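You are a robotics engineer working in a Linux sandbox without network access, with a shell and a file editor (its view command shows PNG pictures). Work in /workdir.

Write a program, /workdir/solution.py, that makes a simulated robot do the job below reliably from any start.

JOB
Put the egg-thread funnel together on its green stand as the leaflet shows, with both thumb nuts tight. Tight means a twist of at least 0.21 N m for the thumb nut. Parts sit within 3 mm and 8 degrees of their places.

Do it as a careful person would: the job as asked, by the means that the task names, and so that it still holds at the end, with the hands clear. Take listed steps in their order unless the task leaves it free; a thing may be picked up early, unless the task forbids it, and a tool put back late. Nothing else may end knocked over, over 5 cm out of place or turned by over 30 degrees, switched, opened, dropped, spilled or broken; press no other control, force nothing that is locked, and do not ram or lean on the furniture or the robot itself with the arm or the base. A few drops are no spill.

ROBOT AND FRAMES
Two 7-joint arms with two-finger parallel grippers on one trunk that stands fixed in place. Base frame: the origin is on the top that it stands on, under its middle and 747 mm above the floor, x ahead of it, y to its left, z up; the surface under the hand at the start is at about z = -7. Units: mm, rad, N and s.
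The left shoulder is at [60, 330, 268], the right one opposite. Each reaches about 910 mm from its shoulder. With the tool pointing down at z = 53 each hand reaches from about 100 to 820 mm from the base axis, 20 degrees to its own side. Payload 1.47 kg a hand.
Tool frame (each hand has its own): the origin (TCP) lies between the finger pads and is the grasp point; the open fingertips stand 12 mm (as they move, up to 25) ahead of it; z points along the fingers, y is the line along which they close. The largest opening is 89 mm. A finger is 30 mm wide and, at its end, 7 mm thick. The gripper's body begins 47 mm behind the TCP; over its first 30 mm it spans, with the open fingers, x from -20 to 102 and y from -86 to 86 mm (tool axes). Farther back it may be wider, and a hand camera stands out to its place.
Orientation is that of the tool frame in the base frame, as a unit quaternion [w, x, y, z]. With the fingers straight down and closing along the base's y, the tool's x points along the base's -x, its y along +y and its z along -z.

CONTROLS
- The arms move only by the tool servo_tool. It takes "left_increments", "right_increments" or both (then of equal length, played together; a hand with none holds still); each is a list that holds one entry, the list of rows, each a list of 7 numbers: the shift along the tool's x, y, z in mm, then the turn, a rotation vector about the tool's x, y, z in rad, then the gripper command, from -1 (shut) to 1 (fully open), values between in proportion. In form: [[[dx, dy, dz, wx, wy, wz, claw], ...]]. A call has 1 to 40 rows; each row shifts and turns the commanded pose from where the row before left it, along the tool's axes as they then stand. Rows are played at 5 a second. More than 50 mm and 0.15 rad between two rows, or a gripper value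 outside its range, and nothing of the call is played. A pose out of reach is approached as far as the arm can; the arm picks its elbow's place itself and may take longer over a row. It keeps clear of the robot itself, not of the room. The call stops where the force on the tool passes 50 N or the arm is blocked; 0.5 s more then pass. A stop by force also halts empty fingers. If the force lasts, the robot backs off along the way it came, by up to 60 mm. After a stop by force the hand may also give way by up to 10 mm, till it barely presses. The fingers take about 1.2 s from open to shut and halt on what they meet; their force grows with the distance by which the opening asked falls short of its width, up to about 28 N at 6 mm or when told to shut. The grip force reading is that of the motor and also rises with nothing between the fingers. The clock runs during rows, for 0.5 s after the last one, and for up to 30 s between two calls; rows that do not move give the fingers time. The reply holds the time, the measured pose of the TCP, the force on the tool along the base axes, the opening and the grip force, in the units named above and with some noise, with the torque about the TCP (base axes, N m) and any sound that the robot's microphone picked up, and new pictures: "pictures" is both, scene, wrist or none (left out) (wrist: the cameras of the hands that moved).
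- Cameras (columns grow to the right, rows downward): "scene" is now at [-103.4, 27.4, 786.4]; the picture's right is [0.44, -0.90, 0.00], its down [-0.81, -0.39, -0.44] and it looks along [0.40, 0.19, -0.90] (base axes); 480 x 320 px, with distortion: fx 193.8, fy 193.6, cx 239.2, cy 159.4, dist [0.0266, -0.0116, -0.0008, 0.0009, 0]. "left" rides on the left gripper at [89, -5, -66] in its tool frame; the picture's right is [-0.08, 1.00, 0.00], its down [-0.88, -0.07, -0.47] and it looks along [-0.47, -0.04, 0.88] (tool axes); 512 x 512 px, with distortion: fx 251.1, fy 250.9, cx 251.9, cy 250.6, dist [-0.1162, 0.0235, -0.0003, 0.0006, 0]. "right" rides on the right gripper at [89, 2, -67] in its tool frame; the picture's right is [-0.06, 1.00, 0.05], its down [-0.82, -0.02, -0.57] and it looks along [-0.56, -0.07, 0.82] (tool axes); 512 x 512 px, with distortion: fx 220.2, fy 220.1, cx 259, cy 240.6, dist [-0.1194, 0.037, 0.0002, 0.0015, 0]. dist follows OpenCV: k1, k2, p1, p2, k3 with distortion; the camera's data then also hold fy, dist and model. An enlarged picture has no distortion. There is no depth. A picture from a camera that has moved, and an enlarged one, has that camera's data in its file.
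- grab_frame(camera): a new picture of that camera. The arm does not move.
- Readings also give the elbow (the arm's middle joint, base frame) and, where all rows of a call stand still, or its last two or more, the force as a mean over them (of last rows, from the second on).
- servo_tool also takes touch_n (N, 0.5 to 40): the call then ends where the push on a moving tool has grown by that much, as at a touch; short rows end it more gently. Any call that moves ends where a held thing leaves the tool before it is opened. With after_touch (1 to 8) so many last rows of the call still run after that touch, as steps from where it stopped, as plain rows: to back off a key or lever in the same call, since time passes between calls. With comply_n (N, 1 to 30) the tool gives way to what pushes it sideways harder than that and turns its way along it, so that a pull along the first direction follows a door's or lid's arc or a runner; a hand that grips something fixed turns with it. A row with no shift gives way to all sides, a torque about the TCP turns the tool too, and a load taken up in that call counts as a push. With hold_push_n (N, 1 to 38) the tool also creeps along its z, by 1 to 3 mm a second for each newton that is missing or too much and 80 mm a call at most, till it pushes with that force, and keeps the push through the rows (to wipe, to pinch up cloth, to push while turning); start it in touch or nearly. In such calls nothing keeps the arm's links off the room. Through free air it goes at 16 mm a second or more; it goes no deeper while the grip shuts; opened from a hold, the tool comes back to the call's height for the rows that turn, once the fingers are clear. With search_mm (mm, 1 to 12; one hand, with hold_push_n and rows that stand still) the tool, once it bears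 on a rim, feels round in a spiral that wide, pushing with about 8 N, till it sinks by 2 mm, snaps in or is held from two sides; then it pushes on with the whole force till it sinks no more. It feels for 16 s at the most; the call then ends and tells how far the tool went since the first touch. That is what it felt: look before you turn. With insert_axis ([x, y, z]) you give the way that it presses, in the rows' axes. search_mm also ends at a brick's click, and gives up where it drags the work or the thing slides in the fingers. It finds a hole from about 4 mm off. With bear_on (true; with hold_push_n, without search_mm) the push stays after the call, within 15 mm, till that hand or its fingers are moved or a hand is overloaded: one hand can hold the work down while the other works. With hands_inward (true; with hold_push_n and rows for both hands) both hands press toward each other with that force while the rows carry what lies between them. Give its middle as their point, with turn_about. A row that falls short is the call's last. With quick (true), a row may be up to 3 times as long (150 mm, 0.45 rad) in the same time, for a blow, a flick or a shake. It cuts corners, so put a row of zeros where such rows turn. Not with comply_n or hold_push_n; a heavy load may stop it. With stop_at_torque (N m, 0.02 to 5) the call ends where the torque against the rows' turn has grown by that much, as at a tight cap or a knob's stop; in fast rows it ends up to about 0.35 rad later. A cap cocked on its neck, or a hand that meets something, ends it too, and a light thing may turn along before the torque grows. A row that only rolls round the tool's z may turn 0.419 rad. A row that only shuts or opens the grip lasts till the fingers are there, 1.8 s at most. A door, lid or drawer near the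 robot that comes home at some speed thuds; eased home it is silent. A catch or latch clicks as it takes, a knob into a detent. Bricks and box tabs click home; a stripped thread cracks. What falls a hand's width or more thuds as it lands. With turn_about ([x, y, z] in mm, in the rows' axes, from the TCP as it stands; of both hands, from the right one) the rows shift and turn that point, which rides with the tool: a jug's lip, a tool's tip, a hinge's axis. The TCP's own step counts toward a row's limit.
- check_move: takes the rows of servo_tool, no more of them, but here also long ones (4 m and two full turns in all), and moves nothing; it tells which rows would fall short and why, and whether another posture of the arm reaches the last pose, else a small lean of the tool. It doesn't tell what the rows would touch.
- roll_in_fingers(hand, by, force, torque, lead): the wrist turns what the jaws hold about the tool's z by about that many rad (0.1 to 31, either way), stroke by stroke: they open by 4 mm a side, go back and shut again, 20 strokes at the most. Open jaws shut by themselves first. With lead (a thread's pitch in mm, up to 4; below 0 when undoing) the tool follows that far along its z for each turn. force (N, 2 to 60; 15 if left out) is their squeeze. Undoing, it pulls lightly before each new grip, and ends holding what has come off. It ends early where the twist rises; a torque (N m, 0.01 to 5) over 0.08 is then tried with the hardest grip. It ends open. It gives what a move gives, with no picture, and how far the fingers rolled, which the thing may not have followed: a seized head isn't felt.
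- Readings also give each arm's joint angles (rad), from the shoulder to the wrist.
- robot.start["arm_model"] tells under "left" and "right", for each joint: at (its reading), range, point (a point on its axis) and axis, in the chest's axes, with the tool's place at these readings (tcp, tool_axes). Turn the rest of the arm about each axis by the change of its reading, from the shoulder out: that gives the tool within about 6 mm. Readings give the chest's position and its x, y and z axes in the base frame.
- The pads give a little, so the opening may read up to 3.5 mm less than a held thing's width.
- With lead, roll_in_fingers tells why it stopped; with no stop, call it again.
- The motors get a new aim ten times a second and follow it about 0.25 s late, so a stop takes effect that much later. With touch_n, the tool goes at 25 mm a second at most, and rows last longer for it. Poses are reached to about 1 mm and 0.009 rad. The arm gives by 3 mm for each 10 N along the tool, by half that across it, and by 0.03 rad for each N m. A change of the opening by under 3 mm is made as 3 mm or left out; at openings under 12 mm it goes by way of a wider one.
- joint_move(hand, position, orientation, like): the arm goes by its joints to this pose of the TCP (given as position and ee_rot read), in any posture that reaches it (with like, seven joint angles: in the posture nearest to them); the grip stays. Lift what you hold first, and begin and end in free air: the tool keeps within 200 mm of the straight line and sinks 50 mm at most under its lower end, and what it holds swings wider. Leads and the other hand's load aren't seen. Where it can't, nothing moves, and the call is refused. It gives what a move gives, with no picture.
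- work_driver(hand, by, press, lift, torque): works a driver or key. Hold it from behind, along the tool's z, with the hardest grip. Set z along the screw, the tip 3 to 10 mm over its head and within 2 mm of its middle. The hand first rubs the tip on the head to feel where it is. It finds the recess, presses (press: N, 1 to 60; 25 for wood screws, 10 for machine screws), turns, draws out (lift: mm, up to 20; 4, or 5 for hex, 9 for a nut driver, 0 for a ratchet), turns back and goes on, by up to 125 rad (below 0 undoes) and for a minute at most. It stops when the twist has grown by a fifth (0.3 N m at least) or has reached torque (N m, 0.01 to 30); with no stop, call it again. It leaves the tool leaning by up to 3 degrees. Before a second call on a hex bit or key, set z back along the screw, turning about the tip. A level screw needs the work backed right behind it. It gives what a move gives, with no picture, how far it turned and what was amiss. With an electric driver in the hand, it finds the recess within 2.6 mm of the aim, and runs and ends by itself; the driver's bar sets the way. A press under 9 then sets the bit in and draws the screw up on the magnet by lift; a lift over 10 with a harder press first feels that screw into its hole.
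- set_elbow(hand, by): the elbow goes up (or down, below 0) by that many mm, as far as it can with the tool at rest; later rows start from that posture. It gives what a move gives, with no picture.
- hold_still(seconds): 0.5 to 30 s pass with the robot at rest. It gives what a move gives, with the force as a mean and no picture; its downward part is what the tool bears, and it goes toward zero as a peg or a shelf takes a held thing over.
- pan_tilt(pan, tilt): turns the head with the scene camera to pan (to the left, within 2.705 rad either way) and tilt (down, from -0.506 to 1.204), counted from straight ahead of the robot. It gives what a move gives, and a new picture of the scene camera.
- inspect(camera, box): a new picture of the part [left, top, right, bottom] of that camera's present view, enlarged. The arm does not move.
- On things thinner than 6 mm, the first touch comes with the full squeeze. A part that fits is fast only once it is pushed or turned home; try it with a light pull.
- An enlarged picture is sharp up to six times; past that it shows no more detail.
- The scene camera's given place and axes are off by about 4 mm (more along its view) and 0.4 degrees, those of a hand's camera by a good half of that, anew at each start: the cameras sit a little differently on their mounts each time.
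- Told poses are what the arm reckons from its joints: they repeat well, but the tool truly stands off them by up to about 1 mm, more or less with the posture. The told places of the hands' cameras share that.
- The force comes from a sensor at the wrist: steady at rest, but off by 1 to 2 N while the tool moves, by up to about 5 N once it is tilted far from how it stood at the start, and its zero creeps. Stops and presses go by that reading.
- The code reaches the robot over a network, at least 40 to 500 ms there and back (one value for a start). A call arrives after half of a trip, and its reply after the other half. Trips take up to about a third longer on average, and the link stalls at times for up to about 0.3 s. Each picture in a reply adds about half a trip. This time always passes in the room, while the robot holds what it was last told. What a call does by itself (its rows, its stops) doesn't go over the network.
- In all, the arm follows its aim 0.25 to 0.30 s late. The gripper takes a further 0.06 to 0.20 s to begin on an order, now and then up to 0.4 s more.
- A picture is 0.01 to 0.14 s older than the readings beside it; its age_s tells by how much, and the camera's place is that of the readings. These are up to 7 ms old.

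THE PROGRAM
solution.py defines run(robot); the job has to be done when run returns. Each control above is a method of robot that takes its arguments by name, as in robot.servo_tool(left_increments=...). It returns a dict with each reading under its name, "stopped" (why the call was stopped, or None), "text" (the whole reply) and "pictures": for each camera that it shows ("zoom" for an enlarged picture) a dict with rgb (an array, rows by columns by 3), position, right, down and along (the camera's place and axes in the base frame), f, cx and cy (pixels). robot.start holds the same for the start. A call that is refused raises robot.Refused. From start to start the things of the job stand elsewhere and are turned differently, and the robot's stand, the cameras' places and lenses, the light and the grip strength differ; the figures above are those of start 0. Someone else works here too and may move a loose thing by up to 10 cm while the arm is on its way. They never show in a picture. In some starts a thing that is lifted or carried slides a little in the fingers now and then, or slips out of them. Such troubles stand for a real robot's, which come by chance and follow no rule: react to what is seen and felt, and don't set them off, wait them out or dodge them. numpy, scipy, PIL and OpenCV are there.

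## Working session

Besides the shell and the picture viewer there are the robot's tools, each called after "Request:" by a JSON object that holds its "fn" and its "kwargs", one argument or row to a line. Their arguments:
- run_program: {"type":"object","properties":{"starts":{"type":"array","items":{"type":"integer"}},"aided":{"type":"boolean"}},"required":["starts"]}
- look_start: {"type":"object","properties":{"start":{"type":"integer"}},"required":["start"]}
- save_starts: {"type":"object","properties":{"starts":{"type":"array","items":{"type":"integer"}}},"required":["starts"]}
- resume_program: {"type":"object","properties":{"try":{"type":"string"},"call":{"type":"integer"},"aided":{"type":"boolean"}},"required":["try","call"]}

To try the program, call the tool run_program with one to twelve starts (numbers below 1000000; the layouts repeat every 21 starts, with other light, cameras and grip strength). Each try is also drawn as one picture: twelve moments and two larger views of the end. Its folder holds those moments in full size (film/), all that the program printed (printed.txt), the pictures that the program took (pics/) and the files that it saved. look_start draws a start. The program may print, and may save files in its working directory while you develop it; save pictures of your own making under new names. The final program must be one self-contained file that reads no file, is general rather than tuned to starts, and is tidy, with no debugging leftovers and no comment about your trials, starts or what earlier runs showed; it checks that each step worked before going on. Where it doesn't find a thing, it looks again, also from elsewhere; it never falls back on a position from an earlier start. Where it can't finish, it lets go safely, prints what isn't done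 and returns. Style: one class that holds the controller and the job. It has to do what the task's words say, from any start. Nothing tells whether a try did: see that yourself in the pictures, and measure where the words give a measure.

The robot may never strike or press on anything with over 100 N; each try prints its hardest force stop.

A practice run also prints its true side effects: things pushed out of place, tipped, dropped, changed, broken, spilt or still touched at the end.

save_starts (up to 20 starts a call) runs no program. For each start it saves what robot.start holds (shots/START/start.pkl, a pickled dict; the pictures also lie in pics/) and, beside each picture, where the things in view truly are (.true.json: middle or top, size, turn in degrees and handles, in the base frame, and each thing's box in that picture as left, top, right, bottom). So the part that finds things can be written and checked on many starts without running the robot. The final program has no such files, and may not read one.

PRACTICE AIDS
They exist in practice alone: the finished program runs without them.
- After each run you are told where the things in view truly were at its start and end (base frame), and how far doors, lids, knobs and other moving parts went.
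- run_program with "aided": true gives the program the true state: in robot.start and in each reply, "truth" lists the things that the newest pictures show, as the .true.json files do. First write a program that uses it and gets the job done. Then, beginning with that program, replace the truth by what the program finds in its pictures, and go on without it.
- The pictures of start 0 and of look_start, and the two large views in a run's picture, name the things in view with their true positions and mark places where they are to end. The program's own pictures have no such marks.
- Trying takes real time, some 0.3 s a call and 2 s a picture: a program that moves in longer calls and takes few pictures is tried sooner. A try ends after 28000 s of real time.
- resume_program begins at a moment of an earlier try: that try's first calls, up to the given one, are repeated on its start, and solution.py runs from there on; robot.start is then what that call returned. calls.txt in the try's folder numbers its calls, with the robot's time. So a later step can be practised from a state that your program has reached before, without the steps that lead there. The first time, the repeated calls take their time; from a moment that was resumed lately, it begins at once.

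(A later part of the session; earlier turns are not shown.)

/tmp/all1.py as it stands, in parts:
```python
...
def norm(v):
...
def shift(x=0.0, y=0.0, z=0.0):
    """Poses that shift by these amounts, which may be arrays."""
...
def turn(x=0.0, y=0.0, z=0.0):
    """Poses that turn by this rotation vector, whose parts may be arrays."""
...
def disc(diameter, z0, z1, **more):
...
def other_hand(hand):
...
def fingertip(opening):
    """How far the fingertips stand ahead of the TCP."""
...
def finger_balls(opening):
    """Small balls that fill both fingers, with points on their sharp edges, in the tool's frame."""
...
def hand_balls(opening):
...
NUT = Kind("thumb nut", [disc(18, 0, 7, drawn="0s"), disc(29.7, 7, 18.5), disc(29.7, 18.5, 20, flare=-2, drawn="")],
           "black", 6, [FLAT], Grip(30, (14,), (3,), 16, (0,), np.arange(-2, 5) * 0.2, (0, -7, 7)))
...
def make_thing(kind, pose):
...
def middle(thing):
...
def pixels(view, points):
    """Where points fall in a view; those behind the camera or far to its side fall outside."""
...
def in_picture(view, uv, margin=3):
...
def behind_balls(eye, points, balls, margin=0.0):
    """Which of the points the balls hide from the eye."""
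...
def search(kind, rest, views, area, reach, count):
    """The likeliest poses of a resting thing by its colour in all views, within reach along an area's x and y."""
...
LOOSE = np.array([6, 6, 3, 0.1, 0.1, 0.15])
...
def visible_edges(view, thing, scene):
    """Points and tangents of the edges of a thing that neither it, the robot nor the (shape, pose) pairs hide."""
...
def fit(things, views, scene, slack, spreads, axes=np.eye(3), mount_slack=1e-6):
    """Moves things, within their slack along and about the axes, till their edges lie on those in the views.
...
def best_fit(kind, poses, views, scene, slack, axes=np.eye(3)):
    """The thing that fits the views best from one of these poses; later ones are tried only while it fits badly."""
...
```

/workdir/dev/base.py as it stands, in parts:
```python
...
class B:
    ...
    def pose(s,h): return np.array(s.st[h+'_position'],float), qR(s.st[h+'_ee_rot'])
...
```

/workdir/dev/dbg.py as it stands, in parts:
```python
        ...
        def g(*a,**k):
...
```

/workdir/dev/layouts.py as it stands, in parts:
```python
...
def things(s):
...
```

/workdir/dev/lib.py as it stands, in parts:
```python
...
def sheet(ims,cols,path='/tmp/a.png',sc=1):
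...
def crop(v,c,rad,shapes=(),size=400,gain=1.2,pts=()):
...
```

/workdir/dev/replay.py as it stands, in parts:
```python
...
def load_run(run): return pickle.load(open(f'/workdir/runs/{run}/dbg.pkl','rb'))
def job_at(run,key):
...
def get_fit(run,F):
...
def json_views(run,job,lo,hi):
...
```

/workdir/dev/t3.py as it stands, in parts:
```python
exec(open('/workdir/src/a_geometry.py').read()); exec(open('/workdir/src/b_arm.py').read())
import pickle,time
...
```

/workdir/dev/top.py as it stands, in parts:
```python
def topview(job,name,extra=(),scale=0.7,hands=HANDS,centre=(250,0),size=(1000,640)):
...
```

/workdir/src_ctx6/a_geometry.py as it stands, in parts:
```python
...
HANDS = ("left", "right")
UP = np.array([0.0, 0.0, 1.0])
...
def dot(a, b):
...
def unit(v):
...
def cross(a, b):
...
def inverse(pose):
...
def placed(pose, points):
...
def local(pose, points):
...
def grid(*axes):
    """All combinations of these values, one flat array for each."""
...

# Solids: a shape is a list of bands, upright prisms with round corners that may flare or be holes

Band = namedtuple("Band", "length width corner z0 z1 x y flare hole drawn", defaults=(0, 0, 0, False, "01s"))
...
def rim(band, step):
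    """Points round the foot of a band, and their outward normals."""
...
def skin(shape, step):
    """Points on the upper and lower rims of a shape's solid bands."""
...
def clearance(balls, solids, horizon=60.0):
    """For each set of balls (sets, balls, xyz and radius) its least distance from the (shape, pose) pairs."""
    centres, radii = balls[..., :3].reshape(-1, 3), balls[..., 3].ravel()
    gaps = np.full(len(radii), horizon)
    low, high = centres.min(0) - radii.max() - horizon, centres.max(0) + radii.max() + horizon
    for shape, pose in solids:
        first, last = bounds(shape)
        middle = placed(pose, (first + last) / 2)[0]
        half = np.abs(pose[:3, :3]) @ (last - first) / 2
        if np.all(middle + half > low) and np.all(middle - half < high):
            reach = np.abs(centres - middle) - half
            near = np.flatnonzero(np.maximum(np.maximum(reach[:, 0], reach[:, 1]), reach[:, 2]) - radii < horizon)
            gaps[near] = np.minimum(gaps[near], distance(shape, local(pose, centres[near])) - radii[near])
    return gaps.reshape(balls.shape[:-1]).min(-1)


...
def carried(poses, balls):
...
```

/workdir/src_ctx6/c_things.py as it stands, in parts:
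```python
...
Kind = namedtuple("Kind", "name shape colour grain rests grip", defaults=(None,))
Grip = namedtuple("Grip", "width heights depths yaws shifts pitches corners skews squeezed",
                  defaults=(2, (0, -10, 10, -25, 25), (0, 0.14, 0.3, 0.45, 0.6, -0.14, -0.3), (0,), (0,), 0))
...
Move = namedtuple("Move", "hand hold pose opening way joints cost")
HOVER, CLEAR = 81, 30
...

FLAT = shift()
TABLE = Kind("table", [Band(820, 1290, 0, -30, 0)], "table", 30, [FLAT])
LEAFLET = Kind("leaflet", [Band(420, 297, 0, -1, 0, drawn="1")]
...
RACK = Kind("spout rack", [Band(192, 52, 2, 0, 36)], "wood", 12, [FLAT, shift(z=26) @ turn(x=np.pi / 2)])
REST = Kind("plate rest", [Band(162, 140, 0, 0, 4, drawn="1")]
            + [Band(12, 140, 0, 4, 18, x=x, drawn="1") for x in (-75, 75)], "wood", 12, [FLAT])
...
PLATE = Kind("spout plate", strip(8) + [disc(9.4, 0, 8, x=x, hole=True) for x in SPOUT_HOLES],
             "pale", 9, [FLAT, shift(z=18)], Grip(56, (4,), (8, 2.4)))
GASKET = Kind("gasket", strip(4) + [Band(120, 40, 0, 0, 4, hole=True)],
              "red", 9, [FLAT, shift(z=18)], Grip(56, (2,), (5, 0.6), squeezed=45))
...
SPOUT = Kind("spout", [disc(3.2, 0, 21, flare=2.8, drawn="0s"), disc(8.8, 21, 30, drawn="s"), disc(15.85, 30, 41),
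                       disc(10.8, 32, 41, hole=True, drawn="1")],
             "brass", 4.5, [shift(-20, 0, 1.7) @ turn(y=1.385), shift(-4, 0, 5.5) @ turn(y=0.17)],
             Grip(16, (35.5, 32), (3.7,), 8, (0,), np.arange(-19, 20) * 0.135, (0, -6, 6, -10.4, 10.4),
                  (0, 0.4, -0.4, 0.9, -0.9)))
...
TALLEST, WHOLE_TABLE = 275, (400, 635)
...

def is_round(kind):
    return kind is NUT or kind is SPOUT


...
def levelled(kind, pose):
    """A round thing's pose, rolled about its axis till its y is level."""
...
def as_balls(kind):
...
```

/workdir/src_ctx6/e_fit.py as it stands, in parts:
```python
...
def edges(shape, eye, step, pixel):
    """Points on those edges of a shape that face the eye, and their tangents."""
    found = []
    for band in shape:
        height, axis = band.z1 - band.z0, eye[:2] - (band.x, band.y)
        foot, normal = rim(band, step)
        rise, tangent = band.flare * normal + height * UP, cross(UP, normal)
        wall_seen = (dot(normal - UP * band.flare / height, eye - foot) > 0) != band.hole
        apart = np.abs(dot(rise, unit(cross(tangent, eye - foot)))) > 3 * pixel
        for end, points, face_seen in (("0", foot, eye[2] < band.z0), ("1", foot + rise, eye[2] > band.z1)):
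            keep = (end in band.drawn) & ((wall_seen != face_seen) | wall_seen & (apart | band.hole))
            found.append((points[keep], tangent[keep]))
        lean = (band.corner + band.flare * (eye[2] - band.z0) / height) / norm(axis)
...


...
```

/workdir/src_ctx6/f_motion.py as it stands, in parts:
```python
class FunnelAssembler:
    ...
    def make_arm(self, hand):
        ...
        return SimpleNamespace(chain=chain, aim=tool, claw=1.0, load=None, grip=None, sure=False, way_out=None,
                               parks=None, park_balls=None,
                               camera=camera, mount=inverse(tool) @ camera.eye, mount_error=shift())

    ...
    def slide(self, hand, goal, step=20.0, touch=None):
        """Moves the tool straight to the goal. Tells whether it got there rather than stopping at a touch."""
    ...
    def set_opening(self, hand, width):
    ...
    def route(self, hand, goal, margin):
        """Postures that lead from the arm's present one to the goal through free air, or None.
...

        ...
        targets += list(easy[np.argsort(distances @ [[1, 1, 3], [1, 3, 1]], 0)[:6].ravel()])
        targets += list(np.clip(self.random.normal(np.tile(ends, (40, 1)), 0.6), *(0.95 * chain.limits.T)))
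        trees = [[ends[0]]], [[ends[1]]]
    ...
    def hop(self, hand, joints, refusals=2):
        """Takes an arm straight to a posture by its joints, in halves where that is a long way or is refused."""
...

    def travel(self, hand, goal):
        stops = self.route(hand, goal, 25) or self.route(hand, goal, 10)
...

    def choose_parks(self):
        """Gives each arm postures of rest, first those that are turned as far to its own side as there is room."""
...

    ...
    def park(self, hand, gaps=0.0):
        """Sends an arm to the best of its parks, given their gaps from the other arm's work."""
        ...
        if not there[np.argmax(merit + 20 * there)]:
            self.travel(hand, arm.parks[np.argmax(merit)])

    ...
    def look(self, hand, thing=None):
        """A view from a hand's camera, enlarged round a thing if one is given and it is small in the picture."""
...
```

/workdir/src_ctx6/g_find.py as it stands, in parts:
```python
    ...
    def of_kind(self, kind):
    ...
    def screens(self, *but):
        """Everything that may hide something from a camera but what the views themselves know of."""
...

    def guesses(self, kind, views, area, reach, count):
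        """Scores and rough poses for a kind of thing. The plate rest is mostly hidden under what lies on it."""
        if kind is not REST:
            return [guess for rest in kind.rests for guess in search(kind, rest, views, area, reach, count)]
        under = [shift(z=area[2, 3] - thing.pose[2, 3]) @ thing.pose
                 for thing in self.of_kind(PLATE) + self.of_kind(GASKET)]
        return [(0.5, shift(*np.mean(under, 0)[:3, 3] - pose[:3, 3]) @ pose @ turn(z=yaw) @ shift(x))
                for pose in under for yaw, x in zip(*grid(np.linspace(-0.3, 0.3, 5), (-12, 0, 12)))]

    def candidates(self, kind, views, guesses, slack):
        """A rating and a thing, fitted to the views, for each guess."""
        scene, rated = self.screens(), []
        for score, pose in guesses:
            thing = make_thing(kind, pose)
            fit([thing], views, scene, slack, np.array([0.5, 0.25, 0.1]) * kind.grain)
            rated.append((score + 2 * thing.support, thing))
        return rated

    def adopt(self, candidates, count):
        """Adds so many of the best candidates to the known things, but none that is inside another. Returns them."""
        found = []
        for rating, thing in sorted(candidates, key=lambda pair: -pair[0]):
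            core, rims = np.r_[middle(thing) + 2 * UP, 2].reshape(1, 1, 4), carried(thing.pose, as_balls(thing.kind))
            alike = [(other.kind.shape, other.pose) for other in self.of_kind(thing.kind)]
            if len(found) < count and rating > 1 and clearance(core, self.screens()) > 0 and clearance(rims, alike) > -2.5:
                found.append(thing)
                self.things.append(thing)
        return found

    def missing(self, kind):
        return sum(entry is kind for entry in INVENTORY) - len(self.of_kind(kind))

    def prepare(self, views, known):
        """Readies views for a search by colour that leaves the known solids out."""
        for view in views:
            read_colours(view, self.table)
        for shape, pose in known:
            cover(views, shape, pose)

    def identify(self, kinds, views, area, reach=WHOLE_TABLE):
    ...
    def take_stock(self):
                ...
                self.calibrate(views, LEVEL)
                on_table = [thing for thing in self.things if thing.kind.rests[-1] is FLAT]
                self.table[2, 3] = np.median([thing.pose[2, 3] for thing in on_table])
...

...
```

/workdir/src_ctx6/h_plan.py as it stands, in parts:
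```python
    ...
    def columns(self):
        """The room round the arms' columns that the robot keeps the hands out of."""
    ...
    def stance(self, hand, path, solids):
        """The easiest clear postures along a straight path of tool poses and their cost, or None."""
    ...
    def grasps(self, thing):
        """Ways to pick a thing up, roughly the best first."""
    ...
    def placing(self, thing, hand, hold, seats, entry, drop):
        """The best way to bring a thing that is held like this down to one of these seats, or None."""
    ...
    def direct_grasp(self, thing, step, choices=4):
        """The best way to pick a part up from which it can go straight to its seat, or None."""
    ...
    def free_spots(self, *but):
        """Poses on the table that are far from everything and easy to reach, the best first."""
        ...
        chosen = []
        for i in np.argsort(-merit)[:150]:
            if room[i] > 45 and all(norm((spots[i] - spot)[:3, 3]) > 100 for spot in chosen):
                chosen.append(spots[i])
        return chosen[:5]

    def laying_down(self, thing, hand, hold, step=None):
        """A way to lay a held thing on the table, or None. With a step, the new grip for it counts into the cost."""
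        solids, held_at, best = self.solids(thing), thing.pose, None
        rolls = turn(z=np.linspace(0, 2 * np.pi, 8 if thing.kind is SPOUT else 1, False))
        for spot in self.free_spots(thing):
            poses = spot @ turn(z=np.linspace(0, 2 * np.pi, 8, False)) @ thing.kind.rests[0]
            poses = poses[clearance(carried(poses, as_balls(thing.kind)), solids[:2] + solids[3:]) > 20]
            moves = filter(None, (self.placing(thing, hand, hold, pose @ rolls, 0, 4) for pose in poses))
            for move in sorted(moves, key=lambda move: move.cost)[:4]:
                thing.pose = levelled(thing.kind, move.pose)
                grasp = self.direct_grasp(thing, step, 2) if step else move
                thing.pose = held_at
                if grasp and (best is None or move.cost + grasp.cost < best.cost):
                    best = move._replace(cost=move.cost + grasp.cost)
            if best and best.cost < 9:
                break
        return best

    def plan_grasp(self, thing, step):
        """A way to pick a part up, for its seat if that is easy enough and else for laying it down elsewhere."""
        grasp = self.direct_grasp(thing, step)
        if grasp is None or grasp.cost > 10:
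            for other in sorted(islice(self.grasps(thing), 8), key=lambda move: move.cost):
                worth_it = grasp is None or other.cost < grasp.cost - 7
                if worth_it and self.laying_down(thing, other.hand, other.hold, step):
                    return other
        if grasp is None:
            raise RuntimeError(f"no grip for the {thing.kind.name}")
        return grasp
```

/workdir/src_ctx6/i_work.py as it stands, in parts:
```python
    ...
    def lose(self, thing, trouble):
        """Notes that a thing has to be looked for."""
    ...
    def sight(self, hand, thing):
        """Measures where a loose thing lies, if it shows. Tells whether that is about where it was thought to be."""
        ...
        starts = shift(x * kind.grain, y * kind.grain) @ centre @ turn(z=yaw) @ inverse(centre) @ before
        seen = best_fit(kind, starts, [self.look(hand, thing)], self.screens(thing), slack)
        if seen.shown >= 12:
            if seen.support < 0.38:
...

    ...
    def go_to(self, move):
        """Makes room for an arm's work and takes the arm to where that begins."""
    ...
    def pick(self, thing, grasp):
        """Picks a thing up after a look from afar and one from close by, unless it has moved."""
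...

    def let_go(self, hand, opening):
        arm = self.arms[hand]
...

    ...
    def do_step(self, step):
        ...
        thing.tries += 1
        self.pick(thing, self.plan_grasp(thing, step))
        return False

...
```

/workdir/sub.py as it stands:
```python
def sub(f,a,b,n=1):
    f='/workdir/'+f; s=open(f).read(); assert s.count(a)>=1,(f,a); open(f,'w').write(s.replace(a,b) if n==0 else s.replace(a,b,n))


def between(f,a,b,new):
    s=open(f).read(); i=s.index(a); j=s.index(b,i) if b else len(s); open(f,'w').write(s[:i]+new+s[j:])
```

View /tmp/a.png

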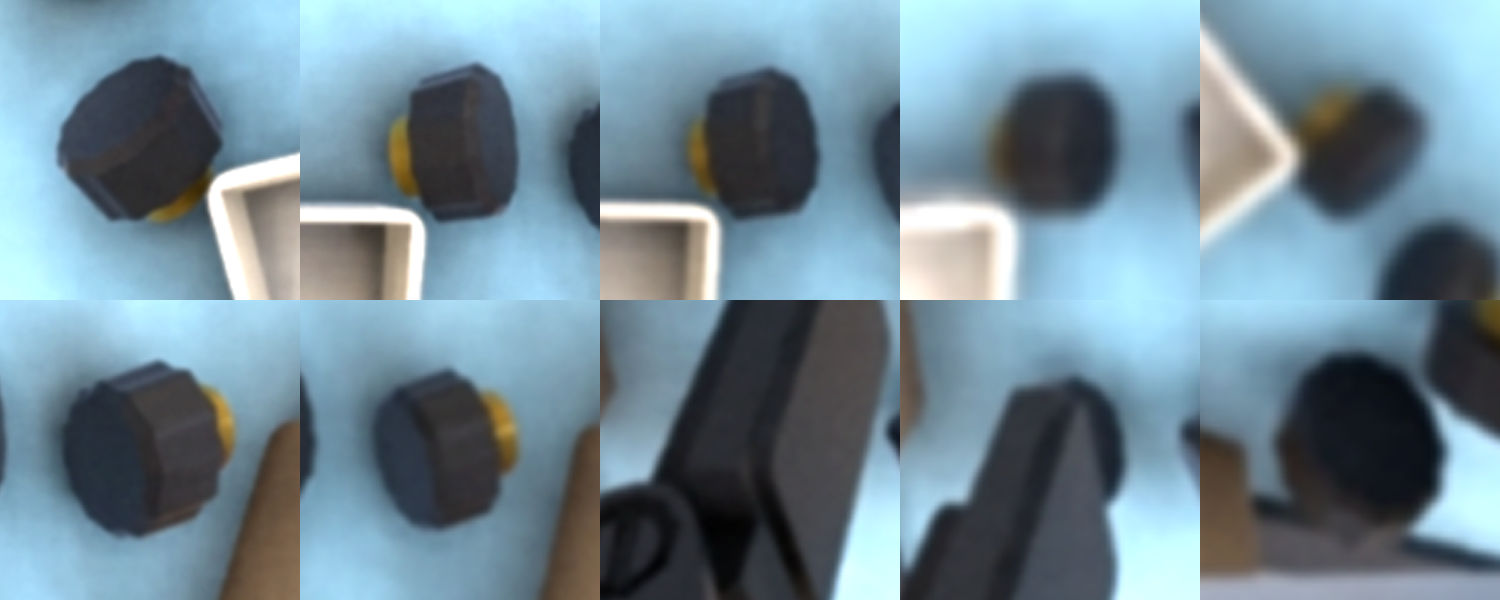

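```bash
cd /workdir && export OMP_NUM_THREADS=1 OPENBLAS_NUM_THREADS=1; cat > /tmp/a.py <<'E'
exec(open('/workdir/dev/replay.py').read())
run='030_start1'
job=job_at(run,(417,'pick')); views=json_views(run,job,140,2000)
sets=[]
def nut(d,h,c): return NUT._replace(shape=[disc(d,0,h,drawn='0s')]+([disc(29.7-2*c,h,h+c,flare=c,drawn='0')] if c else [])+[disc(29.7,h+c,18.5),NUT.shape[-1]])
for c,th in (([240,-272,8.],52),([197,-270,11.],90)):
    c=np.array(c); vs=sorted([v for v in views if in_picture(v,pixels(v,c),20) and not behind_balls(v.eye[:3,3],c[None],v.balls,12)[0]],key=lambda v:norm(v.eye[:3,3]-c)/v.focal[0])[:6]
    k=nut(16,6,0); best=None
    for y in np.arange(0,6.28,0.4):
        t=make_thing(k,shift(*c)@turn(z=y)@turn(y=np.radians(th))@shift(z=-10)); fit([t],vs,[],LOOSE,(3,1.5,0.8,0.4))
        if best is None or t.support>best.support: best=t
    print(middle(best),np.degrees(np.arccos(best.pose[2,2])),best.support); sets.append((c,vs,best.pose))
R=[]
for d,h,ch in product((13,14,15,16,17,18),(4,5,6,7,8),(0,1.5)):
    ts=[make_thing(nut(d,h,ch),P) for c,vs,P in sets]
    for t,(c,vs,P) in zip(ts,sets): fit([t],vs,[],LOOSE,(1.5,0.8,0.4))
    R.append((np.mean([t.support for t in ts]),d,h,ch,ts))
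R.sort(key=lambda r:-r[0])
for r in R[:6]: print(r[:4],[(middle(t),round(np.degrees(np.arccos(t.pose[2,2])))) for t in r[4]])
print([r[:4] for r in R if r[1:4]==(18,7,0)])
sheet([crop(v,c,28,size=360,gain=1.8,pts=[(visible_edges(v,t,[])[0],(0,255,255))]) for t,(c,vs,P) in zip(R[0][4],sets) for v in vs[:4]],4)
E
python /tmp/a.py
```

```text
[ 240.29 -272.42    8.25] 57.74443480211652 0.5390857876670268
[ 198.1  -270.15   12.3 ] 97.4262837150986 0.5548804152987379
(np.float64(0.6504531415372786), 16, 6, 1.5) [(array([ 240.4 , -272.33,    8.37]), 52), (array([ 198.24, -270.2 ,   12.72]), 90)]
(np.float64(0.6481577691363574), 17, 6, 1.5) [(array([ 240.2 , -272.37,    8.3 ]), 51), (array([ 198.27, -270.15,   12.44]), 90)]
(np.float64(0.642798426003657), 15, 6, 1.5) [(array([ 240.57, -272.34,    8.27]), 53), (array([ 198.19, -270.24,   12.94]), 91)]
(np.float64(0.6298423523610923), 15, 8, 0) [(array([ 240.82, -272.28,    8.42]), 52), (array([ 197.89, -270.34,   12.82]), 91)]
(np.float64(0.6277456224532119), 15, 7, 1.5) [(array([ 240.92, -272.25,    8.48]), 51), (array([ 197.98, -270.37,   13.14]), 91)]
(np.float64(0.6260848264184831), 14, 7, 1.5) [(array([ 241.12, -272.25,    8.59]), 52), (array([ 197.9 , -270.42,   13.33]), 91)]
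[(np.float64(0.5968760441022828), 18, 7, 0)]
```

View /tmp/a.png

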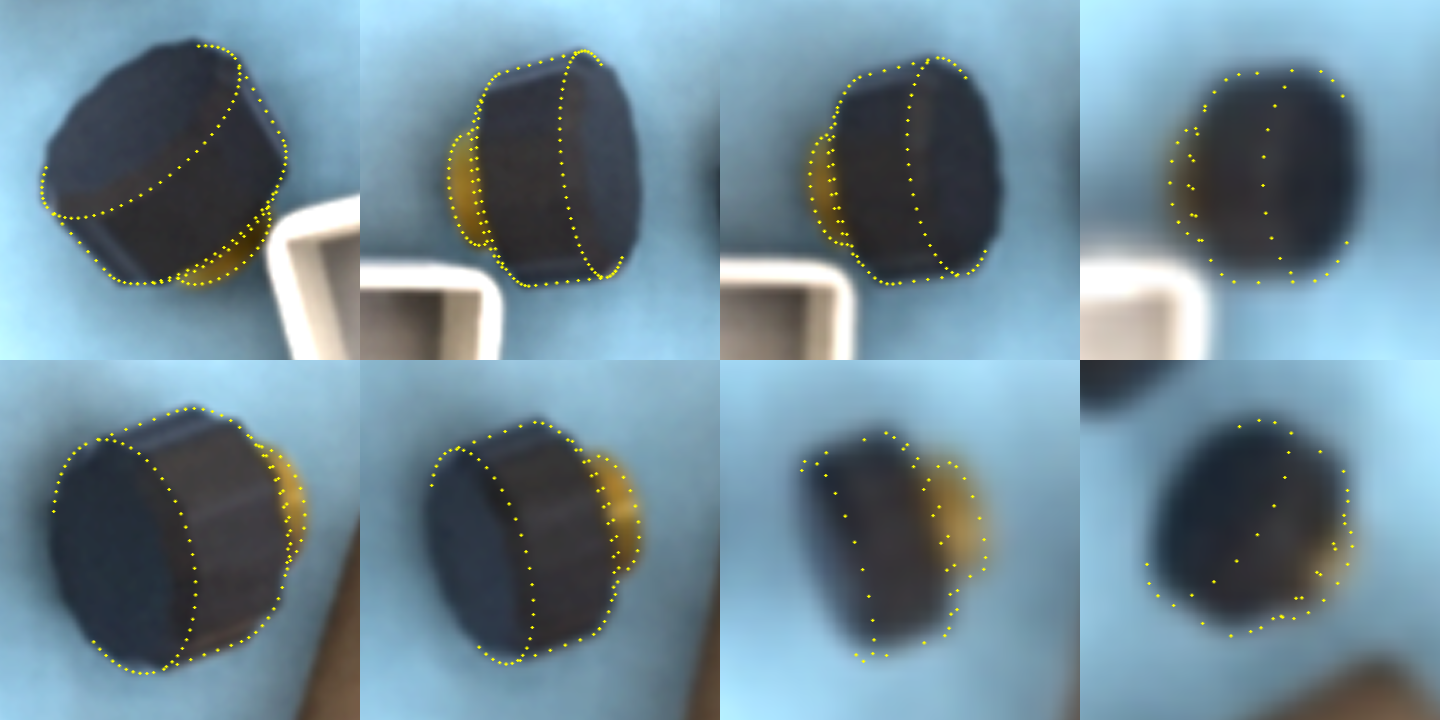

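```bash
cd /workdir && export OMP_NUM_THREADS=1 OPENBLAS_NUM_THREADS=1; cat > /tmp/a.py <<'E'
exec(open('/workdir/dev/replay.py').read())
base=[disc(16,0,6,drawn='0s'),disc(7,0,5,hole=True,drawn='0'),disc(26.7,6,7.5,flare=1.5,drawn='0'),disc(29.7,7.5,18.5)]
shapes={'old':NUT.shape,'new':base+[disc(29.7,18.5,20,flare=-1.5,drawn='')],'top':base+[disc(29.7,18.5,20,flare=-1.5,drawn='1')],'top2':base+[disc(29.7,18.5,20,flare=-2,drawn='1')]}
res={}
for run in ('028_start7','028_start0','027_start17','027_start19','027_start7'):
    D=load_run(run)
    for F in D['fits']:
        if F['name']!='thumb nut': continue
        kind,views,scene=get_fit(run,F); tr=[t for t in views[-1].truth if t['name']=='thumb nut']
        if not tr: continue
        for name,sh in shapes.items():
            t=best_fit(NUT._replace(shape=sh),[F['before']],views,scene,F['slack'],*F['rest']); e=min((middle(t)-x['centre'] for x in tr),key=norm)
            res.setdefault((F['who'],name),[]).append((t.support,norm(e[:2]),abs(e[2]),np.degrees(np.arccos(min(t.pose[2,2],1)))))
for k,v in sorted(res.items()): v=np.array(v); print(k,len(v),'sup min %.2f'%v[:,0].min(),'mean',v.mean(0),'max',v.max(0))
E
python /tmp/a.py
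```

```text
('check_seat', 'new') 9 sup min 0.56 mean [0.6  0.79 0.95 0.44] max [0.63 1.37 1.68 1.04]
('check_seat', 'old') 9 sup min 0.56 mean [0.59 0.82 0.88 0.45] max [0.61 1.54 1.52 0.91]
('check_seat', 'top') 9 sup min 0.46 mean [0.51 0.8  1.04 1.17] max [0.54 1.25 2.26 2.13]
('check_seat', 'top2') 9 sup min 0.45 mean [0.54 0.88 1.8  0.36] max [0.58 1.4  2.37 0.81]
('sight', 'new') 36 sup min 0.53 mean [0.58 0.74 0.32 0.  ] max [0.63 3.54 1.   0.17]
('sight', 'old') 36 sup min 0.52 mean [0.58 0.72 0.31 0.  ] max [0.63 3.39 0.99 0.17]
('sight', 'top') 36 sup min 0.43 mean [0.5  0.73 0.29 0.  ] max [0.54 3.48 0.98 0.17]
('sight', 'top2') 36 sup min 0.43 mean [0.52 0.73 0.46 0.  ] max [0.56 3.41 1.19 0.17]
('sight_load', 'new') 15 sup min 0.42 mean [0.65 1.26 0.85 1.7 ] max [0.7  3.74 3.22 9.12]
('sight_load', 'old') 15 sup min 0.44 mean [0.63 1.04 0.75 2.43] max [0.7  3.28 3.81 8.13]
('sight_load', 'top') 15 sup min 0.56 mean [0.61 1.23 1.13 1.05] max [0.64 2.13 2.14 2.35]
('sight_load', 'top2') 15 sup min 0.60 mean [0.65 1.43 1.41 0.49] max [0.69 2.67 2.31 1.24]
```

```bash
cd /workdir && export OMP_NUM_THREADS=1 OPENBLAS_NUM_THREADS=1; python - <<'E'
from sub import sub
sub('src/e_fit.py',"        apart = np.abs(dot(rise, unit(cross(tangent, eye - foot)))) > 3 * pixel\n","        distinct = (np.abs(dot(rise, unit(cross(tangent, eye - foot)))) > 3 * pixel) & (\"o\" not in band.drawn)\n")
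sub('src/e_fit.py',"(apart | band.hole)","(distinct | band.hole)")
sub('src/a_geometry.py',"that may flare or be holes\n","that may flare or be holes.\n# \"drawn\" names the edges that show: the lower rim (0), the upper one (1), the sides (s), only as an outline (o).\n")
s=open('/tmp/a.py').read()
i=s.index('shapes={'); j=s.index('res={}')
s=s[:i]+"""hub=base[:3]
shapes={'o1.5':base+[disc(29.7,18.5,20,flare=-1.5,drawn='1o')],'o2':base+[disc(29.7,18.5,20,flare=-2,drawn='1o')],
'oo1.5':hub+[disc(29.7,7.5,18.5,drawn='01so'),disc(29.7,18.5,20,flare=-1.5,drawn='1o')],'oo2':hub+[disc(29.7,7.5,18.5,drawn='01so'),disc(29.7,18.5,20,flare=-2,drawn='1o')],
'oo2b':hub+[disc(29.7,7.5,18,drawn='01so'),disc(29.7,18,20,flare=-2,drawn='1o')],'t2b':hub+[disc(29.7,7.5,18,drawn='01so'),disc(29.7,18,20,flare=-2,drawn='1')]}
"""+s[j:]
open('/tmp/a.py','w').write(s)
E
python /tmp/a.py
```

```text
('check_seat', 'o1.5') 9 sup min 0.56 mean [0.6  0.79 0.95 0.44] max [0.63 1.37 1.68 1.04]
('check_seat', 'o2') 9 sup min 0.56 mean [0.6  0.79 0.95 0.44] max [0.63 1.37 1.68 1.04]
('check_seat', 'oo1.5') 9 sup min 0.59 mean [0.64 0.8  0.92 0.41] max [0.68 1.38 1.7  0.84]
('check_seat', 'oo2') 9 sup min 0.59 mean [0.64 0.8  0.92 0.41] max [0.68 1.38 1.7  0.84]
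('check_seat', 'oo2b') 9 sup min 0.58 mean [0.64 0.84 1.45 0.38] max [0.7  1.39 2.28 0.74]
('check_seat', 't2b') 9 sup min 0.46 mean [0.56 0.91 2.07 0.43] max [0.61 1.46 2.6  0.88]
('sight', 'o1.5') 36 sup min 0.53 mean [0.58 0.74 0.32 0.  ] max [0.63 3.54 1.   0.17]
('sight', 'o2') 36 sup min 0.53 mean [0.58 0.74 0.32 0.  ] max [0.63 3.54 1.   0.17]
('sight', 'oo1.5') 36 sup min 0.51 mean [0.6  0.74 0.32 0.  ] max [0.69 3.63 1.01 0.17]
('sight', 'oo2') 36 sup min 0.51 mean [0.6  0.74 0.32 0.  ] max [0.69 3.62 1.01 0.17]
('sight', 'oo2b') 36 sup min 0.50 mean [0.58 0.73 0.38 0.  ] max [0.67 3.54 1.14 0.17]
('sight', 't2b') 36 sup min 0.41 mean [0.52 0.73 0.47 0.  ] max [0.6  3.4  1.23 0.17]
('sight_load', 'o1.5') 15 sup min 0.47 mean [0.67 1.22 0.86 1.34] max [0.71 3.42 3.37 5.65]
('sight_load', 'o2') 15 sup min 0.45 mean [0.65 1.31 0.83 1.4 ] max [0.7  3.78 4.05 6.16]
('sight_load', 'oo1.5') 15 sup min 0.71 mean [0.74 0.9  0.67 1.49] max [0.76 2.07 3.11 2.35]
('sight_load', 'oo2') 15 sup min 0.69 mean [0.71 0.91 0.69 1.51] max [0.74 2.1  3.11 2.38]
('sight_load', 'oo2b') 15 sup min 0.71 mean [0.73 1.11 1.24 2.23] max [0.76 2.43 2.18 3.  ]
('sight_load', 't2b') 15 sup min 0.52 mean [0.66 1.44 1.56 1.95] max [0.74 2.8  2.71 8.89]
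```

```bash
cd /workdir && python - <<'E'
from sub import sub, between
between('src/c_things.py','NUT = Kind(','SPOUT = Kind(','''NUT = Kind("thumb nut", [disc(16, 0, 6, drawn="0s"), disc(7, 0, 5, hole=True, drawn="0"),
                         disc(26.7, 6, 7.5, flare=1.5, drawn="0"), disc(29.7, 7.5, 18.5, drawn="01so"),
                         disc(29.7, 18.5, 20, flare=-1.5, drawn="1o")],
           "black", 6, [FLAT, *shift((-8, -10, 0), 0, (6.2, 15, 20)) @ turn(y=(0.91, np.pi / 2, np.pi))],
           Grip(30, (14,), (3,), 16, (0,), np.arange(-13, 14) * 0.2, (0, -7, 7)))
''')
E
cat sub.py; grep -n -A6 '^NUT' src/c_things.py
```

```text
def sub(f,a,b,n=1):
    f='/workdir/'+f; s=open(f).read(); assert s.count(a)>=1,(f,a); open(f,'w').write(s.replace(a,b) if n==0 else s.replace(a,b,n))


def between(f,a,b,new):
    s=open(f).read(); i=s.index(a); j=s.index(b,i) if b else len(s); open(f,'w').write(s[:i]+new+s[j:])
52:NUT = Kind("thumb nut", [disc(16, 0, 6, drawn="0s"), disc(7, 0, 5, hole=True, drawn="0"),
53-                         disc(26.7, 6, 7.5, flare=1.5, drawn="0"), disc(29.7, 7.5, 18.5, drawn="01so"),
54-                         disc(29.7, 18.5, 20, flare=-1.5, drawn="1o")],
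55-           "black", 6, [FLAT, *shift((-8, -10, 0), 0, (6.2, 15, 20)) @ turn(y=(0.91, np.pi / 2, np.pi))],
56-           Grip(30, (14,), (3,), 16, (0,), np.arange(-13, 14) * 0.2, (0, -7, 7)))
57-SPOUT = Kind("spout", [disc(3.2, 0, 21, flare=2.8, drawn="0s"), disc(8.8, 21, 30, drawn="s"), disc(15.85, 30, 41),
58-                       disc(10.8, 32, 41, hole=True, drawn="1")],
```

```bash
cd /workdir && python - <<'E'
from sub import sub, between
between('src/g_find.py','    def guesses(','    def missing(','''    def guesses(self, kind, views, area, reach, count):
        """Scores and rough poses for a kind of thing, by its colour.

        The plate rest is guessed from what hides it, and a spout may also hang anywhere on the rack's edge.
        """
        if kind is REST:
            under = [shift(z=area[2, 3] - thing.pose[2, 3]) @ thing.pose
                     for thing in self.of_kind(PLATE) + self.of_kind(GASKET)]
            return [(0.5, shift(*np.mean(under, 0)[:3, 3] - pose[:3, 3]) @ pose @ turn(z=yaw) @ shift(x))
                    for pose in under for yaw, x in zip(*grid(np.linspace(-0.3, 0.3, 5), (-12, 0, 12)))]
        edge, outward = rim(RACK.shape[0], 7)
        hooks = shift(*(edge + 5.7 * outward).T) @ turn(z=np.arctan2(outward[:, 1], outward[:, 0])) @ HANGING
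        return ([guess for rest in kind.rests for guess in search(kind, rest, views, area, reach, count)]
                + [(0.42, rack.pose @ hook) for rack in self.of_kind(RACK) for hook in hooks if kind is SPOUT])

    def candidates(self, kind, views, guesses, slack):
        """A rating and a thing, fitted to the views, for each guess that doesn't end inside the table."""
        scene, rated = self.screens(), []
        for score, pose in guesses:
            thing = make_thing(kind, pose)
            fit([thing], views, scene, slack, np.array([0.5, 0.25, 0.1]) * kind.grain)
            if not self.surveyed or lowest(thing) > self.table[2, 3] - 3.5:
                rated.append((score + 2 * thing.support, thing))
        return rated

    def adopt(self, candidates, count):
        """Adds so many of the best candidates to the known things, but none that is inside another. Returns them."""
        found = []
        for rating, thing in sorted(candidates, key=lambda pair: -pair[0]):
            core = np.r_[middle(thing) + 2 * UP, 2].reshape(1, 1, 4)
            spine = np.array([(band.x, band.y, (band.z0 + band.z1) / 2, 2) for band in thing.kind.shape])
            alike = [(other.kind.shape, other.pose) for other in self.of_kind(thing.kind)]
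            if (len(found) < count and rating > 1 and clearance(core, self.screens()) > 0
                    and clearance(carried(thing.pose, np.vstack([spine, as_balls(thing.kind)])), alike) > -2.5):
                found.append(thing)
                self.things.append(thing)
        return found

''')
sub('src/c_things.py','FLAT = shift()\n','FLAT, HANGING = shift(), shift(-4, 0, 5.5) @ turn(y=0.17)\n')
sub('src/c_things.py','turn(y=1.385), shift(-4, 0, 5.5) @ turn(y=0.17)]','turn(y=1.385), HANGING]')
sub('src/c_things.py','def is_round(','''def lowest(thing):
    return placed(thing.pose, skin(thing.kind.shape, 12))[:, 2].min()


def is_round(''')
sub('src/g_find.py','''on_table = [thing for thing in self.things if thing.kind.rests[-1] is FLAT]''','''on_table = [thing for thing in self.things if thing.kind.rests[-1] is FLAT]''')
between('src/h_plan.py','    def laying_down(','','''    def laying_down(self, thing, hand, hold, step=None):
        """A way to lay a held thing on the table, or None.

        With a step it has to allow a new grip that serves the step; without one, the thing may lie on another face.
        """
        solids, held_at, best = self.solids(thing), thing.pose, None
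        for tried, (rest, spot) in enumerate(product(thing.kind.rests[:1 if step else 3], self.free_spots(thing))):
            rolls = turn(z=np.linspace(0, 2 * np.pi, 8 if rest[2, 2] < 0.9 else 1, False))
            poses = spot @ turn(z=np.linspace(0, 2 * np.pi, 8, False)) @ rest
            poses = poses[clearance(carried(poses, as_balls(thing.kind)), solids[:2] + solids[3:]) > 20]
            moves = filter(None, (self.placing(thing, hand, hold, pose @ rolls, 0, 4) for pose in poses))
            for move in sorted(moves, key=lambda move: move.cost)[:4]:
                thing.pose = levelled(thing.kind, move.pose)
                grasp = self.direct_grasp(thing, step, 2) if step else move
                thing.pose = held_at
                if grasp and (best is None or move.cost + grasp.cost < best.cost):
                    best = move._replace(cost=move.cost + grasp.cost)
            if best and (best.cost < 9 or tried >= 4):
                break
        return best

    def plan_grasp(self, thing, step):
        """A way to pick a part up, for its seat if that is easy enough and else for laying it down anew, or None."""
        grasp = self.direct_grasp(thing, step)
        if grasp is None or grasp.cost > 10:
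            others = sorted(islice(self.grasps(thing), 8), key=lambda move: move.cost)
            for purpose, other in product((step,) if grasp else (step, None), others):
                worth_it = grasp is None or other.cost < grasp.cost - 7
                if worth_it and self.laying_down(thing, other.hand, other.hold, purpose):
                    return other
        return grasp

    def pushes(self, thing, count=8000):
        """Random tool poses with the shut fingers beside a thing, and level shifts that push it, the best first."""
        near, own, balls = self.solids(thing) + self.columns(), [(thing.kind.shape, thing.pose)], hand_balls(0)
        rims = carried(shift(z=3) @ thing.pose, as_balls(thing.kind))
        spans = (0, 2 * np.pi), (0, 2 * np.pi), (-0.3, 1.1), (15, 70)
        heading, yaw, pitch, length = (self.random.uniform(*span, count) for span in spans)
        ahead = turn(z=heading)[:, :3, 0]
        tips = self.random.normal(self.random.choice(rims[:, :3], count) - 12 * ahead, 8)
        tools = shift(*tips.T) @ turn(z=yaw) @ turn(x=np.pi) @ turn(y=pitch) @ shift(z=-fingertip(0))
        shifts, good = length[:, None] * ahead, np.arange(count)
        for share in np.linspace(0, 1, 6):
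            good = good[clearance(carried(shift(*share * shifts[good].T) @ tools[good], balls), near, 2.0) > 1.2]
        good = good[clearance(carried(tools[good], balls), own, 3.0) > 2]
        good = good[clearance(carried(shift(*12 * ahead[good].T) @ tools[good], balls), own, 0.0) < -4.5]
        rooms = [clearance(carried(shift(*share * shifts[good].T), rims), near[:2] + near[3:], 30.0)
                 for share in (0.2, 0.5, 0.9)]
        inside = np.abs(local(self.table, middle(thing) + 2 * shifts[good])[:, :2]) < WHOLE_TABLE
        merit = rooms[-1] + 2 * np.min(rooms, 0) + 0.1 * length[good] - 3 * pitch[good] + 50 * inside.all(1)
        return [(tools[i], shifts[i]) for i in good[np.argsort(-merit)]]

    def plan_push(self, thing):
        """A way to reach in beside a thing that has no room for a grip, and the shift that pushes it out."""
        for (tool, push), hand in product(self.pushes(thing), HANDS):
            way = -HOVER * tool[:3, 2]
            path = shift(*np.outer(way, np.linspace(0, 1, 10))) @ tool
            if clearance(carried(path, hand_balls(0)), self.solids() + self.columns()).min() > 1.2:
                found = self.stance(hand, np.array([shift(*push) @ tool, *path[::3]]), self.solids(thing))
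                if found and found[1] < 8:
                    return Move(hand, inverse(thing.pose) @ tool, thing.pose, 0, way, *found), push
        raise RuntimeError(f"no grip for the {thing.kind.name}")
''')
sub('src/h_plan.py','for i in np.argsort(-merit)[:150]:','for i in np.argsort(-merit)[:300]:')
sub('src/h_plan.py','return chosen[:5]','return chosen[:9]')
sub('src/a_geometry.py','''    low, high = centres.min(0) - radii.max() - horizon, centres.max(0) + radii.max() + horizon
''','''    spread = radii.max(initial=0) + horizon
    low, high = centres.min(0, initial=np.inf) - spread, centres.max(0, initial=-np.inf) + spread
''')
sub('src/i_work.py','''    def let_go(self''','''    def push(self, thing, move, push):
        """Pushes a thing along gently with the shut fingers, unless it has moved. It then has to be looked for."""
        hand, arm = move.hand, self.arms[move.hand]
        self.set_opening(hand, move.opening)
        self.go_to(move)
        arm.way_out = arm.aim
        if self.sight(hand, thing):
            tool = thing.pose @ move.hold
            self.slide(hand, shift(*0.3 * move.way) @ tool)
            if not self.slide(hand, tool, 4, touch=3):
                raise RuntimeError(f"the fingers met something at the {thing.kind.name}")
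            self.slide(hand, shift(*push) @ tool, 4, touch=4)
            self.slide(hand, shift(z=1) @ tool, 8, touch=4)
            self.lose(thing, "was pushed out to make room for a grip")

    def let_go(self''')
sub('src/i_work.py','''        self.pick(thing, self.plan_grasp(thing, step))
''','''        grasp = self.plan_grasp(thing, step)
        if grasp:
            self.pick(thing, grasp)
        elif thing.tries > 1:
            self.push(thing, *self.plan_push(thing))
''')
sub('src/i_work.py','''        seen = best_fit(kind, starts, [self.look(hand, thing)], self.screens(thing), slack)
''','''        if kind is NUT:
            places = shift(*centre[:2, 3], lowest(thing)) @ turn(z=np.linspace(0, 2 * np.pi, 10, False))
            starts = [*starts, *(place @ rest for place, rest in product(places, kind.rests))]
        seen = best_fit(kind, starts, [self.look(hand, thing)], self.screens(thing), slack)
''')
between('src/f_motion.py','    def travel(','    def choose_parks','''    def travel(self, hand, goal, may_clear=False):
        """Takes an arm to a posture through free air, if allowed after sending the other arm out of its way."""
        arm, stops = self.arms[hand], self.route(hand, goal, 25) or self.route(hand, goal, 10)
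        if not stops and may_clear:
            self.travel(other_hand(hand), self.arms[other_hand(hand)].parks[0])
            return self.travel(hand, goal)
        if not stops:
            raise RuntimeError(f"no free way for the {hand} arm")
        for joints in stops:
            arm.trail = [self.joints(hand)] + arm.trail[:7]
            self.hop(hand, joints)

''')
sub('src/f_motion.py','self.travel(hand, arm.parks[np.argmax(merit)])','self.travel(hand, arm.parks[np.argmax(merit)], may_clear=True)')
sub('src/f_motion.py','parks=None, park_balls=None,','parks=None, park_balls=None, trail=[],')
sub('src/f_motion.py','''        targets += list(np.clip(self.random.normal(np.tile(ends, (40, 1))''','''        targets += self.arms[hand].trail
        targets += list(np.clip(self.random.normal(np.tile(ends, (70, 1))''')
E
export OMP_NUM_THREADS=1 OPENBLAS_NUM_THREADS=1; cat > /tmp/a.py <<'E'
exec(open('/workdir/dev/replay.py').read()); exec(open('/workdir/dev/top.py').read())
job=job_at('028_start10',(303,'do_step')); t=[t for t in job.of_kind(SPOUT) if not t.seated][0]
t0=time.time(); P=job.pushes(t); print(len(P),time.time()-t0)
for T,p in P[:8]: print(T[:3,3],T[:3,2],p)
t0=time.time(); m,p=job.plan_push(t); T=m.pose@m.hold; print(m.hand,m.cost,T,p,time.time()-t0)
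topview(job,'/tmp/a.png',[carried(T,hand_balls(0)),carried(shift(*p)@T,finger_balls(0))],scale=2.5,centre=(250,-220),size=(800,640))
job=job_at('030_start1',(88,'pick')); t=job.of_kind(NUT)[-1]; g=sorted(islice(job.grasps(t),6),key=lambda m:m.cost)[0]; job.go_to(g); job.slide(g.hand,shift(z=-20)@job.arms[g.hand].aim)
t0=time.time(); h0=job.robot.hops; q=job.joints('right'); job.park(g.hand); print(time.time()-t0,job.robot.hops-h0,q,job.joints('right'))
E
python /tmp/a.py
```

```text
0 2.2961723804473877Traceback (most recent call last):
  File "/tmp/a.py", line 5, in <module>
    t0=time.time(); m,p=job.plan_push(t); T=m.pose@m.hold; print(m.hand,m.cost,T,p,time.time()-t0)
                        ~~~~~~~~~~~~~^^^
  File "/tmp/all3.py", line 1375, in plan_push
    raise RuntimeError(f"no grip for the {thing.kind.name}")
RuntimeError: no grip for the spout
```

View /tmp/a.png

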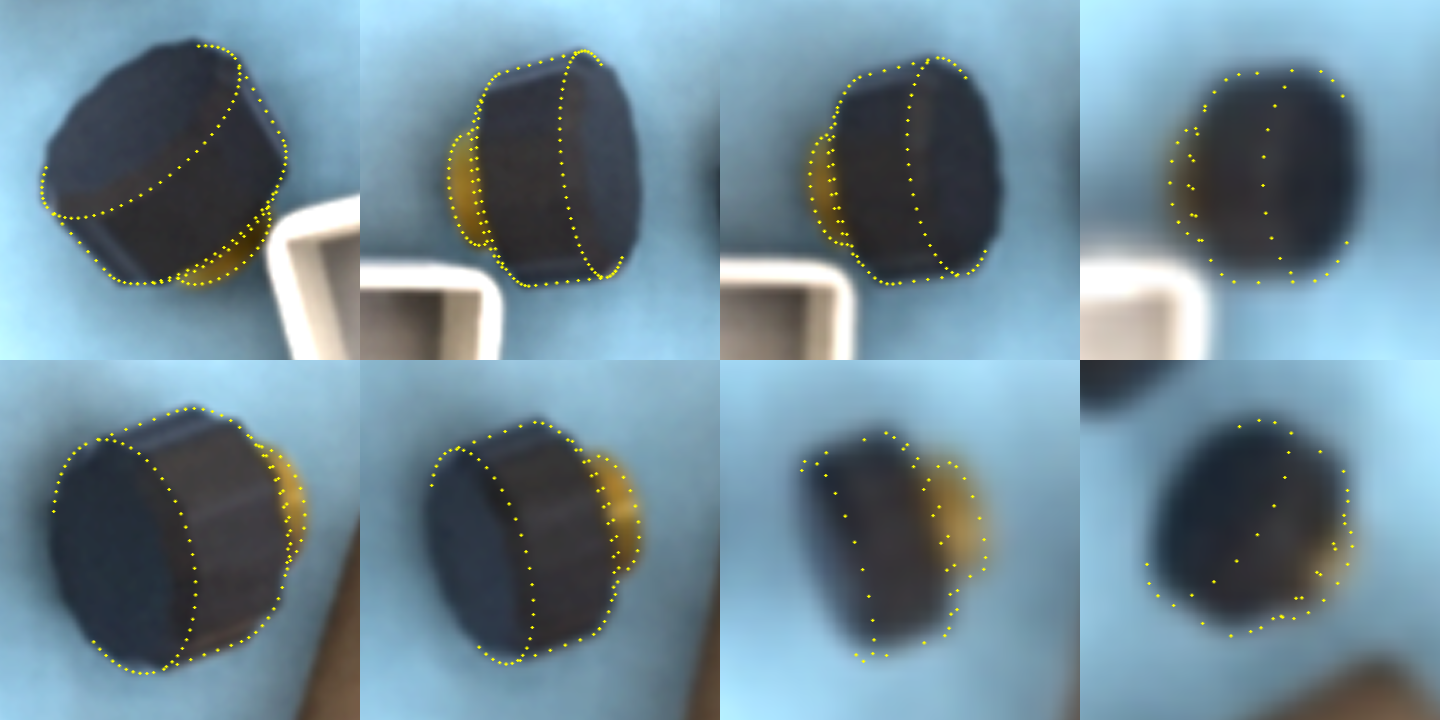

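```bash
cd /workdir && python - <<'E'
from sub import sub, between
between('src/h_plan.py','    def pushes(','    def plan_push','''    def pushes(self, thing, count=12000):
        """Random tool poses with the shut fingers beside a thing, and level shifts that push it, the best first."""
        near, own, balls = self.solids(thing) + self.columns(), [(thing.kind.shape, thing.pose)], hand_balls(0)
        rims = carried(shift(z=3) @ thing.pose, as_balls(thing.kind))
        yaw, pitch, roll = (self.random.uniform(*span, count) for span in ((0, 2 * np.pi), (-0.3, 1.1), (-0.8, 0.8)))
        tips = self.random.normal(self.random.choice(rims[:, :3], count), (18, 18, 5))
        tools = shift(*tips.T) @ turn(z=yaw) @ turn(x=np.pi) @ turn(roll, pitch) @ shift(z=-fingertip(0))
        tools = tools[np.abs(clearance(carried(tools, balls), own, 8.0) - 4.5) < 2.5]
        tools = tools[clearance(carried(tools, balls), near, 2.0) > 1.2][:300]
        index, heading = grid(range(len(tools)), np.linspace(0, 2 * np.pi, 24, False))
        tools, ahead = tools[index], turn(z=heading)[:, :3, 0]
        good = np.flatnonzero(clearance(carried(shift(*14 * ahead.T) @ tools, balls), own, 0.0) < -4)
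        rated, tightest = [], np.zeros(len(tools))
        for length in range(8, 80, 8):
            pushed = shift(*length * ahead.T)
            good = good[clearance(carried(pushed[good] @ tools[good], balls), near, 2.0) > 1.2]
            room = clearance(carried(pushed[good], rims), near[:2] + near[3:], 30.0)
            tightest[good] = np.minimum(tightest[good], room)
            inside = np.abs(local(self.table, middle(thing) + 2 * length * ahead[good])[:, :2]) < WHOLE_TABLE
            merits = room + 2 * tightest[good] + min(length, 40) / 2 + 50 * inside.all(1)
            rated += [(merit, tools[i], length * ahead[i]) for merit, i in zip(merits, good) if length > 8]
        return [push[1:] for push in sorted(rated, key=lambda push: -push[0])]

''')
E
export OMP_NUM_THREADS=1 OPENBLAS_NUM_THREADS=1; python /tmp/a.py
```

```text
11 0.8424186706542969
[ 273.68 -239.     34.2 ] [-0.85 -0.13 -0.52] [-11.31 -11.31   0.  ]
[ 268.56 -233.63   37.32] [-0.47 -0.26 -0.84] [-13.86  -8.     0.  ]
[ 273.68 -239.     34.2 ] [-0.85 -0.13 -0.52] [-13.86  -8.     0.  ]
[ 271.89 -252.97   35.52] [-0.73  0.02 -0.69] [-15.45  -4.14   0.  ]
[ 273.68 -239.     34.2 ] [-0.85 -0.13 -0.52] [-15.45  -4.14   0.  ]
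[ 271.89 -252.97   35.52] [-0.73  0.02 -0.69] [-16.   0.   0.]
[ 274.86 -245.62   35.39] [-0.62 -0.55 -0.56] [-16.   0.   0.]
[ 270.06 -258.72   36.57] [-0.67  0.05 -0.74] [-13.86   8.     0.  ]
right 3.500620036758932 [[   0.53    0.69   -0.49  273.41]
 [   0.84   -0.37    0.39 -232.77]
 [   0.09   -0.62   -0.78   33.25]
 [   0.      0.      0.      1.  ]] [ -8.   -13.86   0.  ] 0.7512633800506592
1.0503551959991455 5 [ 0.4  -0.5   0.    2.    0.    1.64  0.  ] [ 0.4  -0.5   0.    2.    0.    1.64  0.  ]
```

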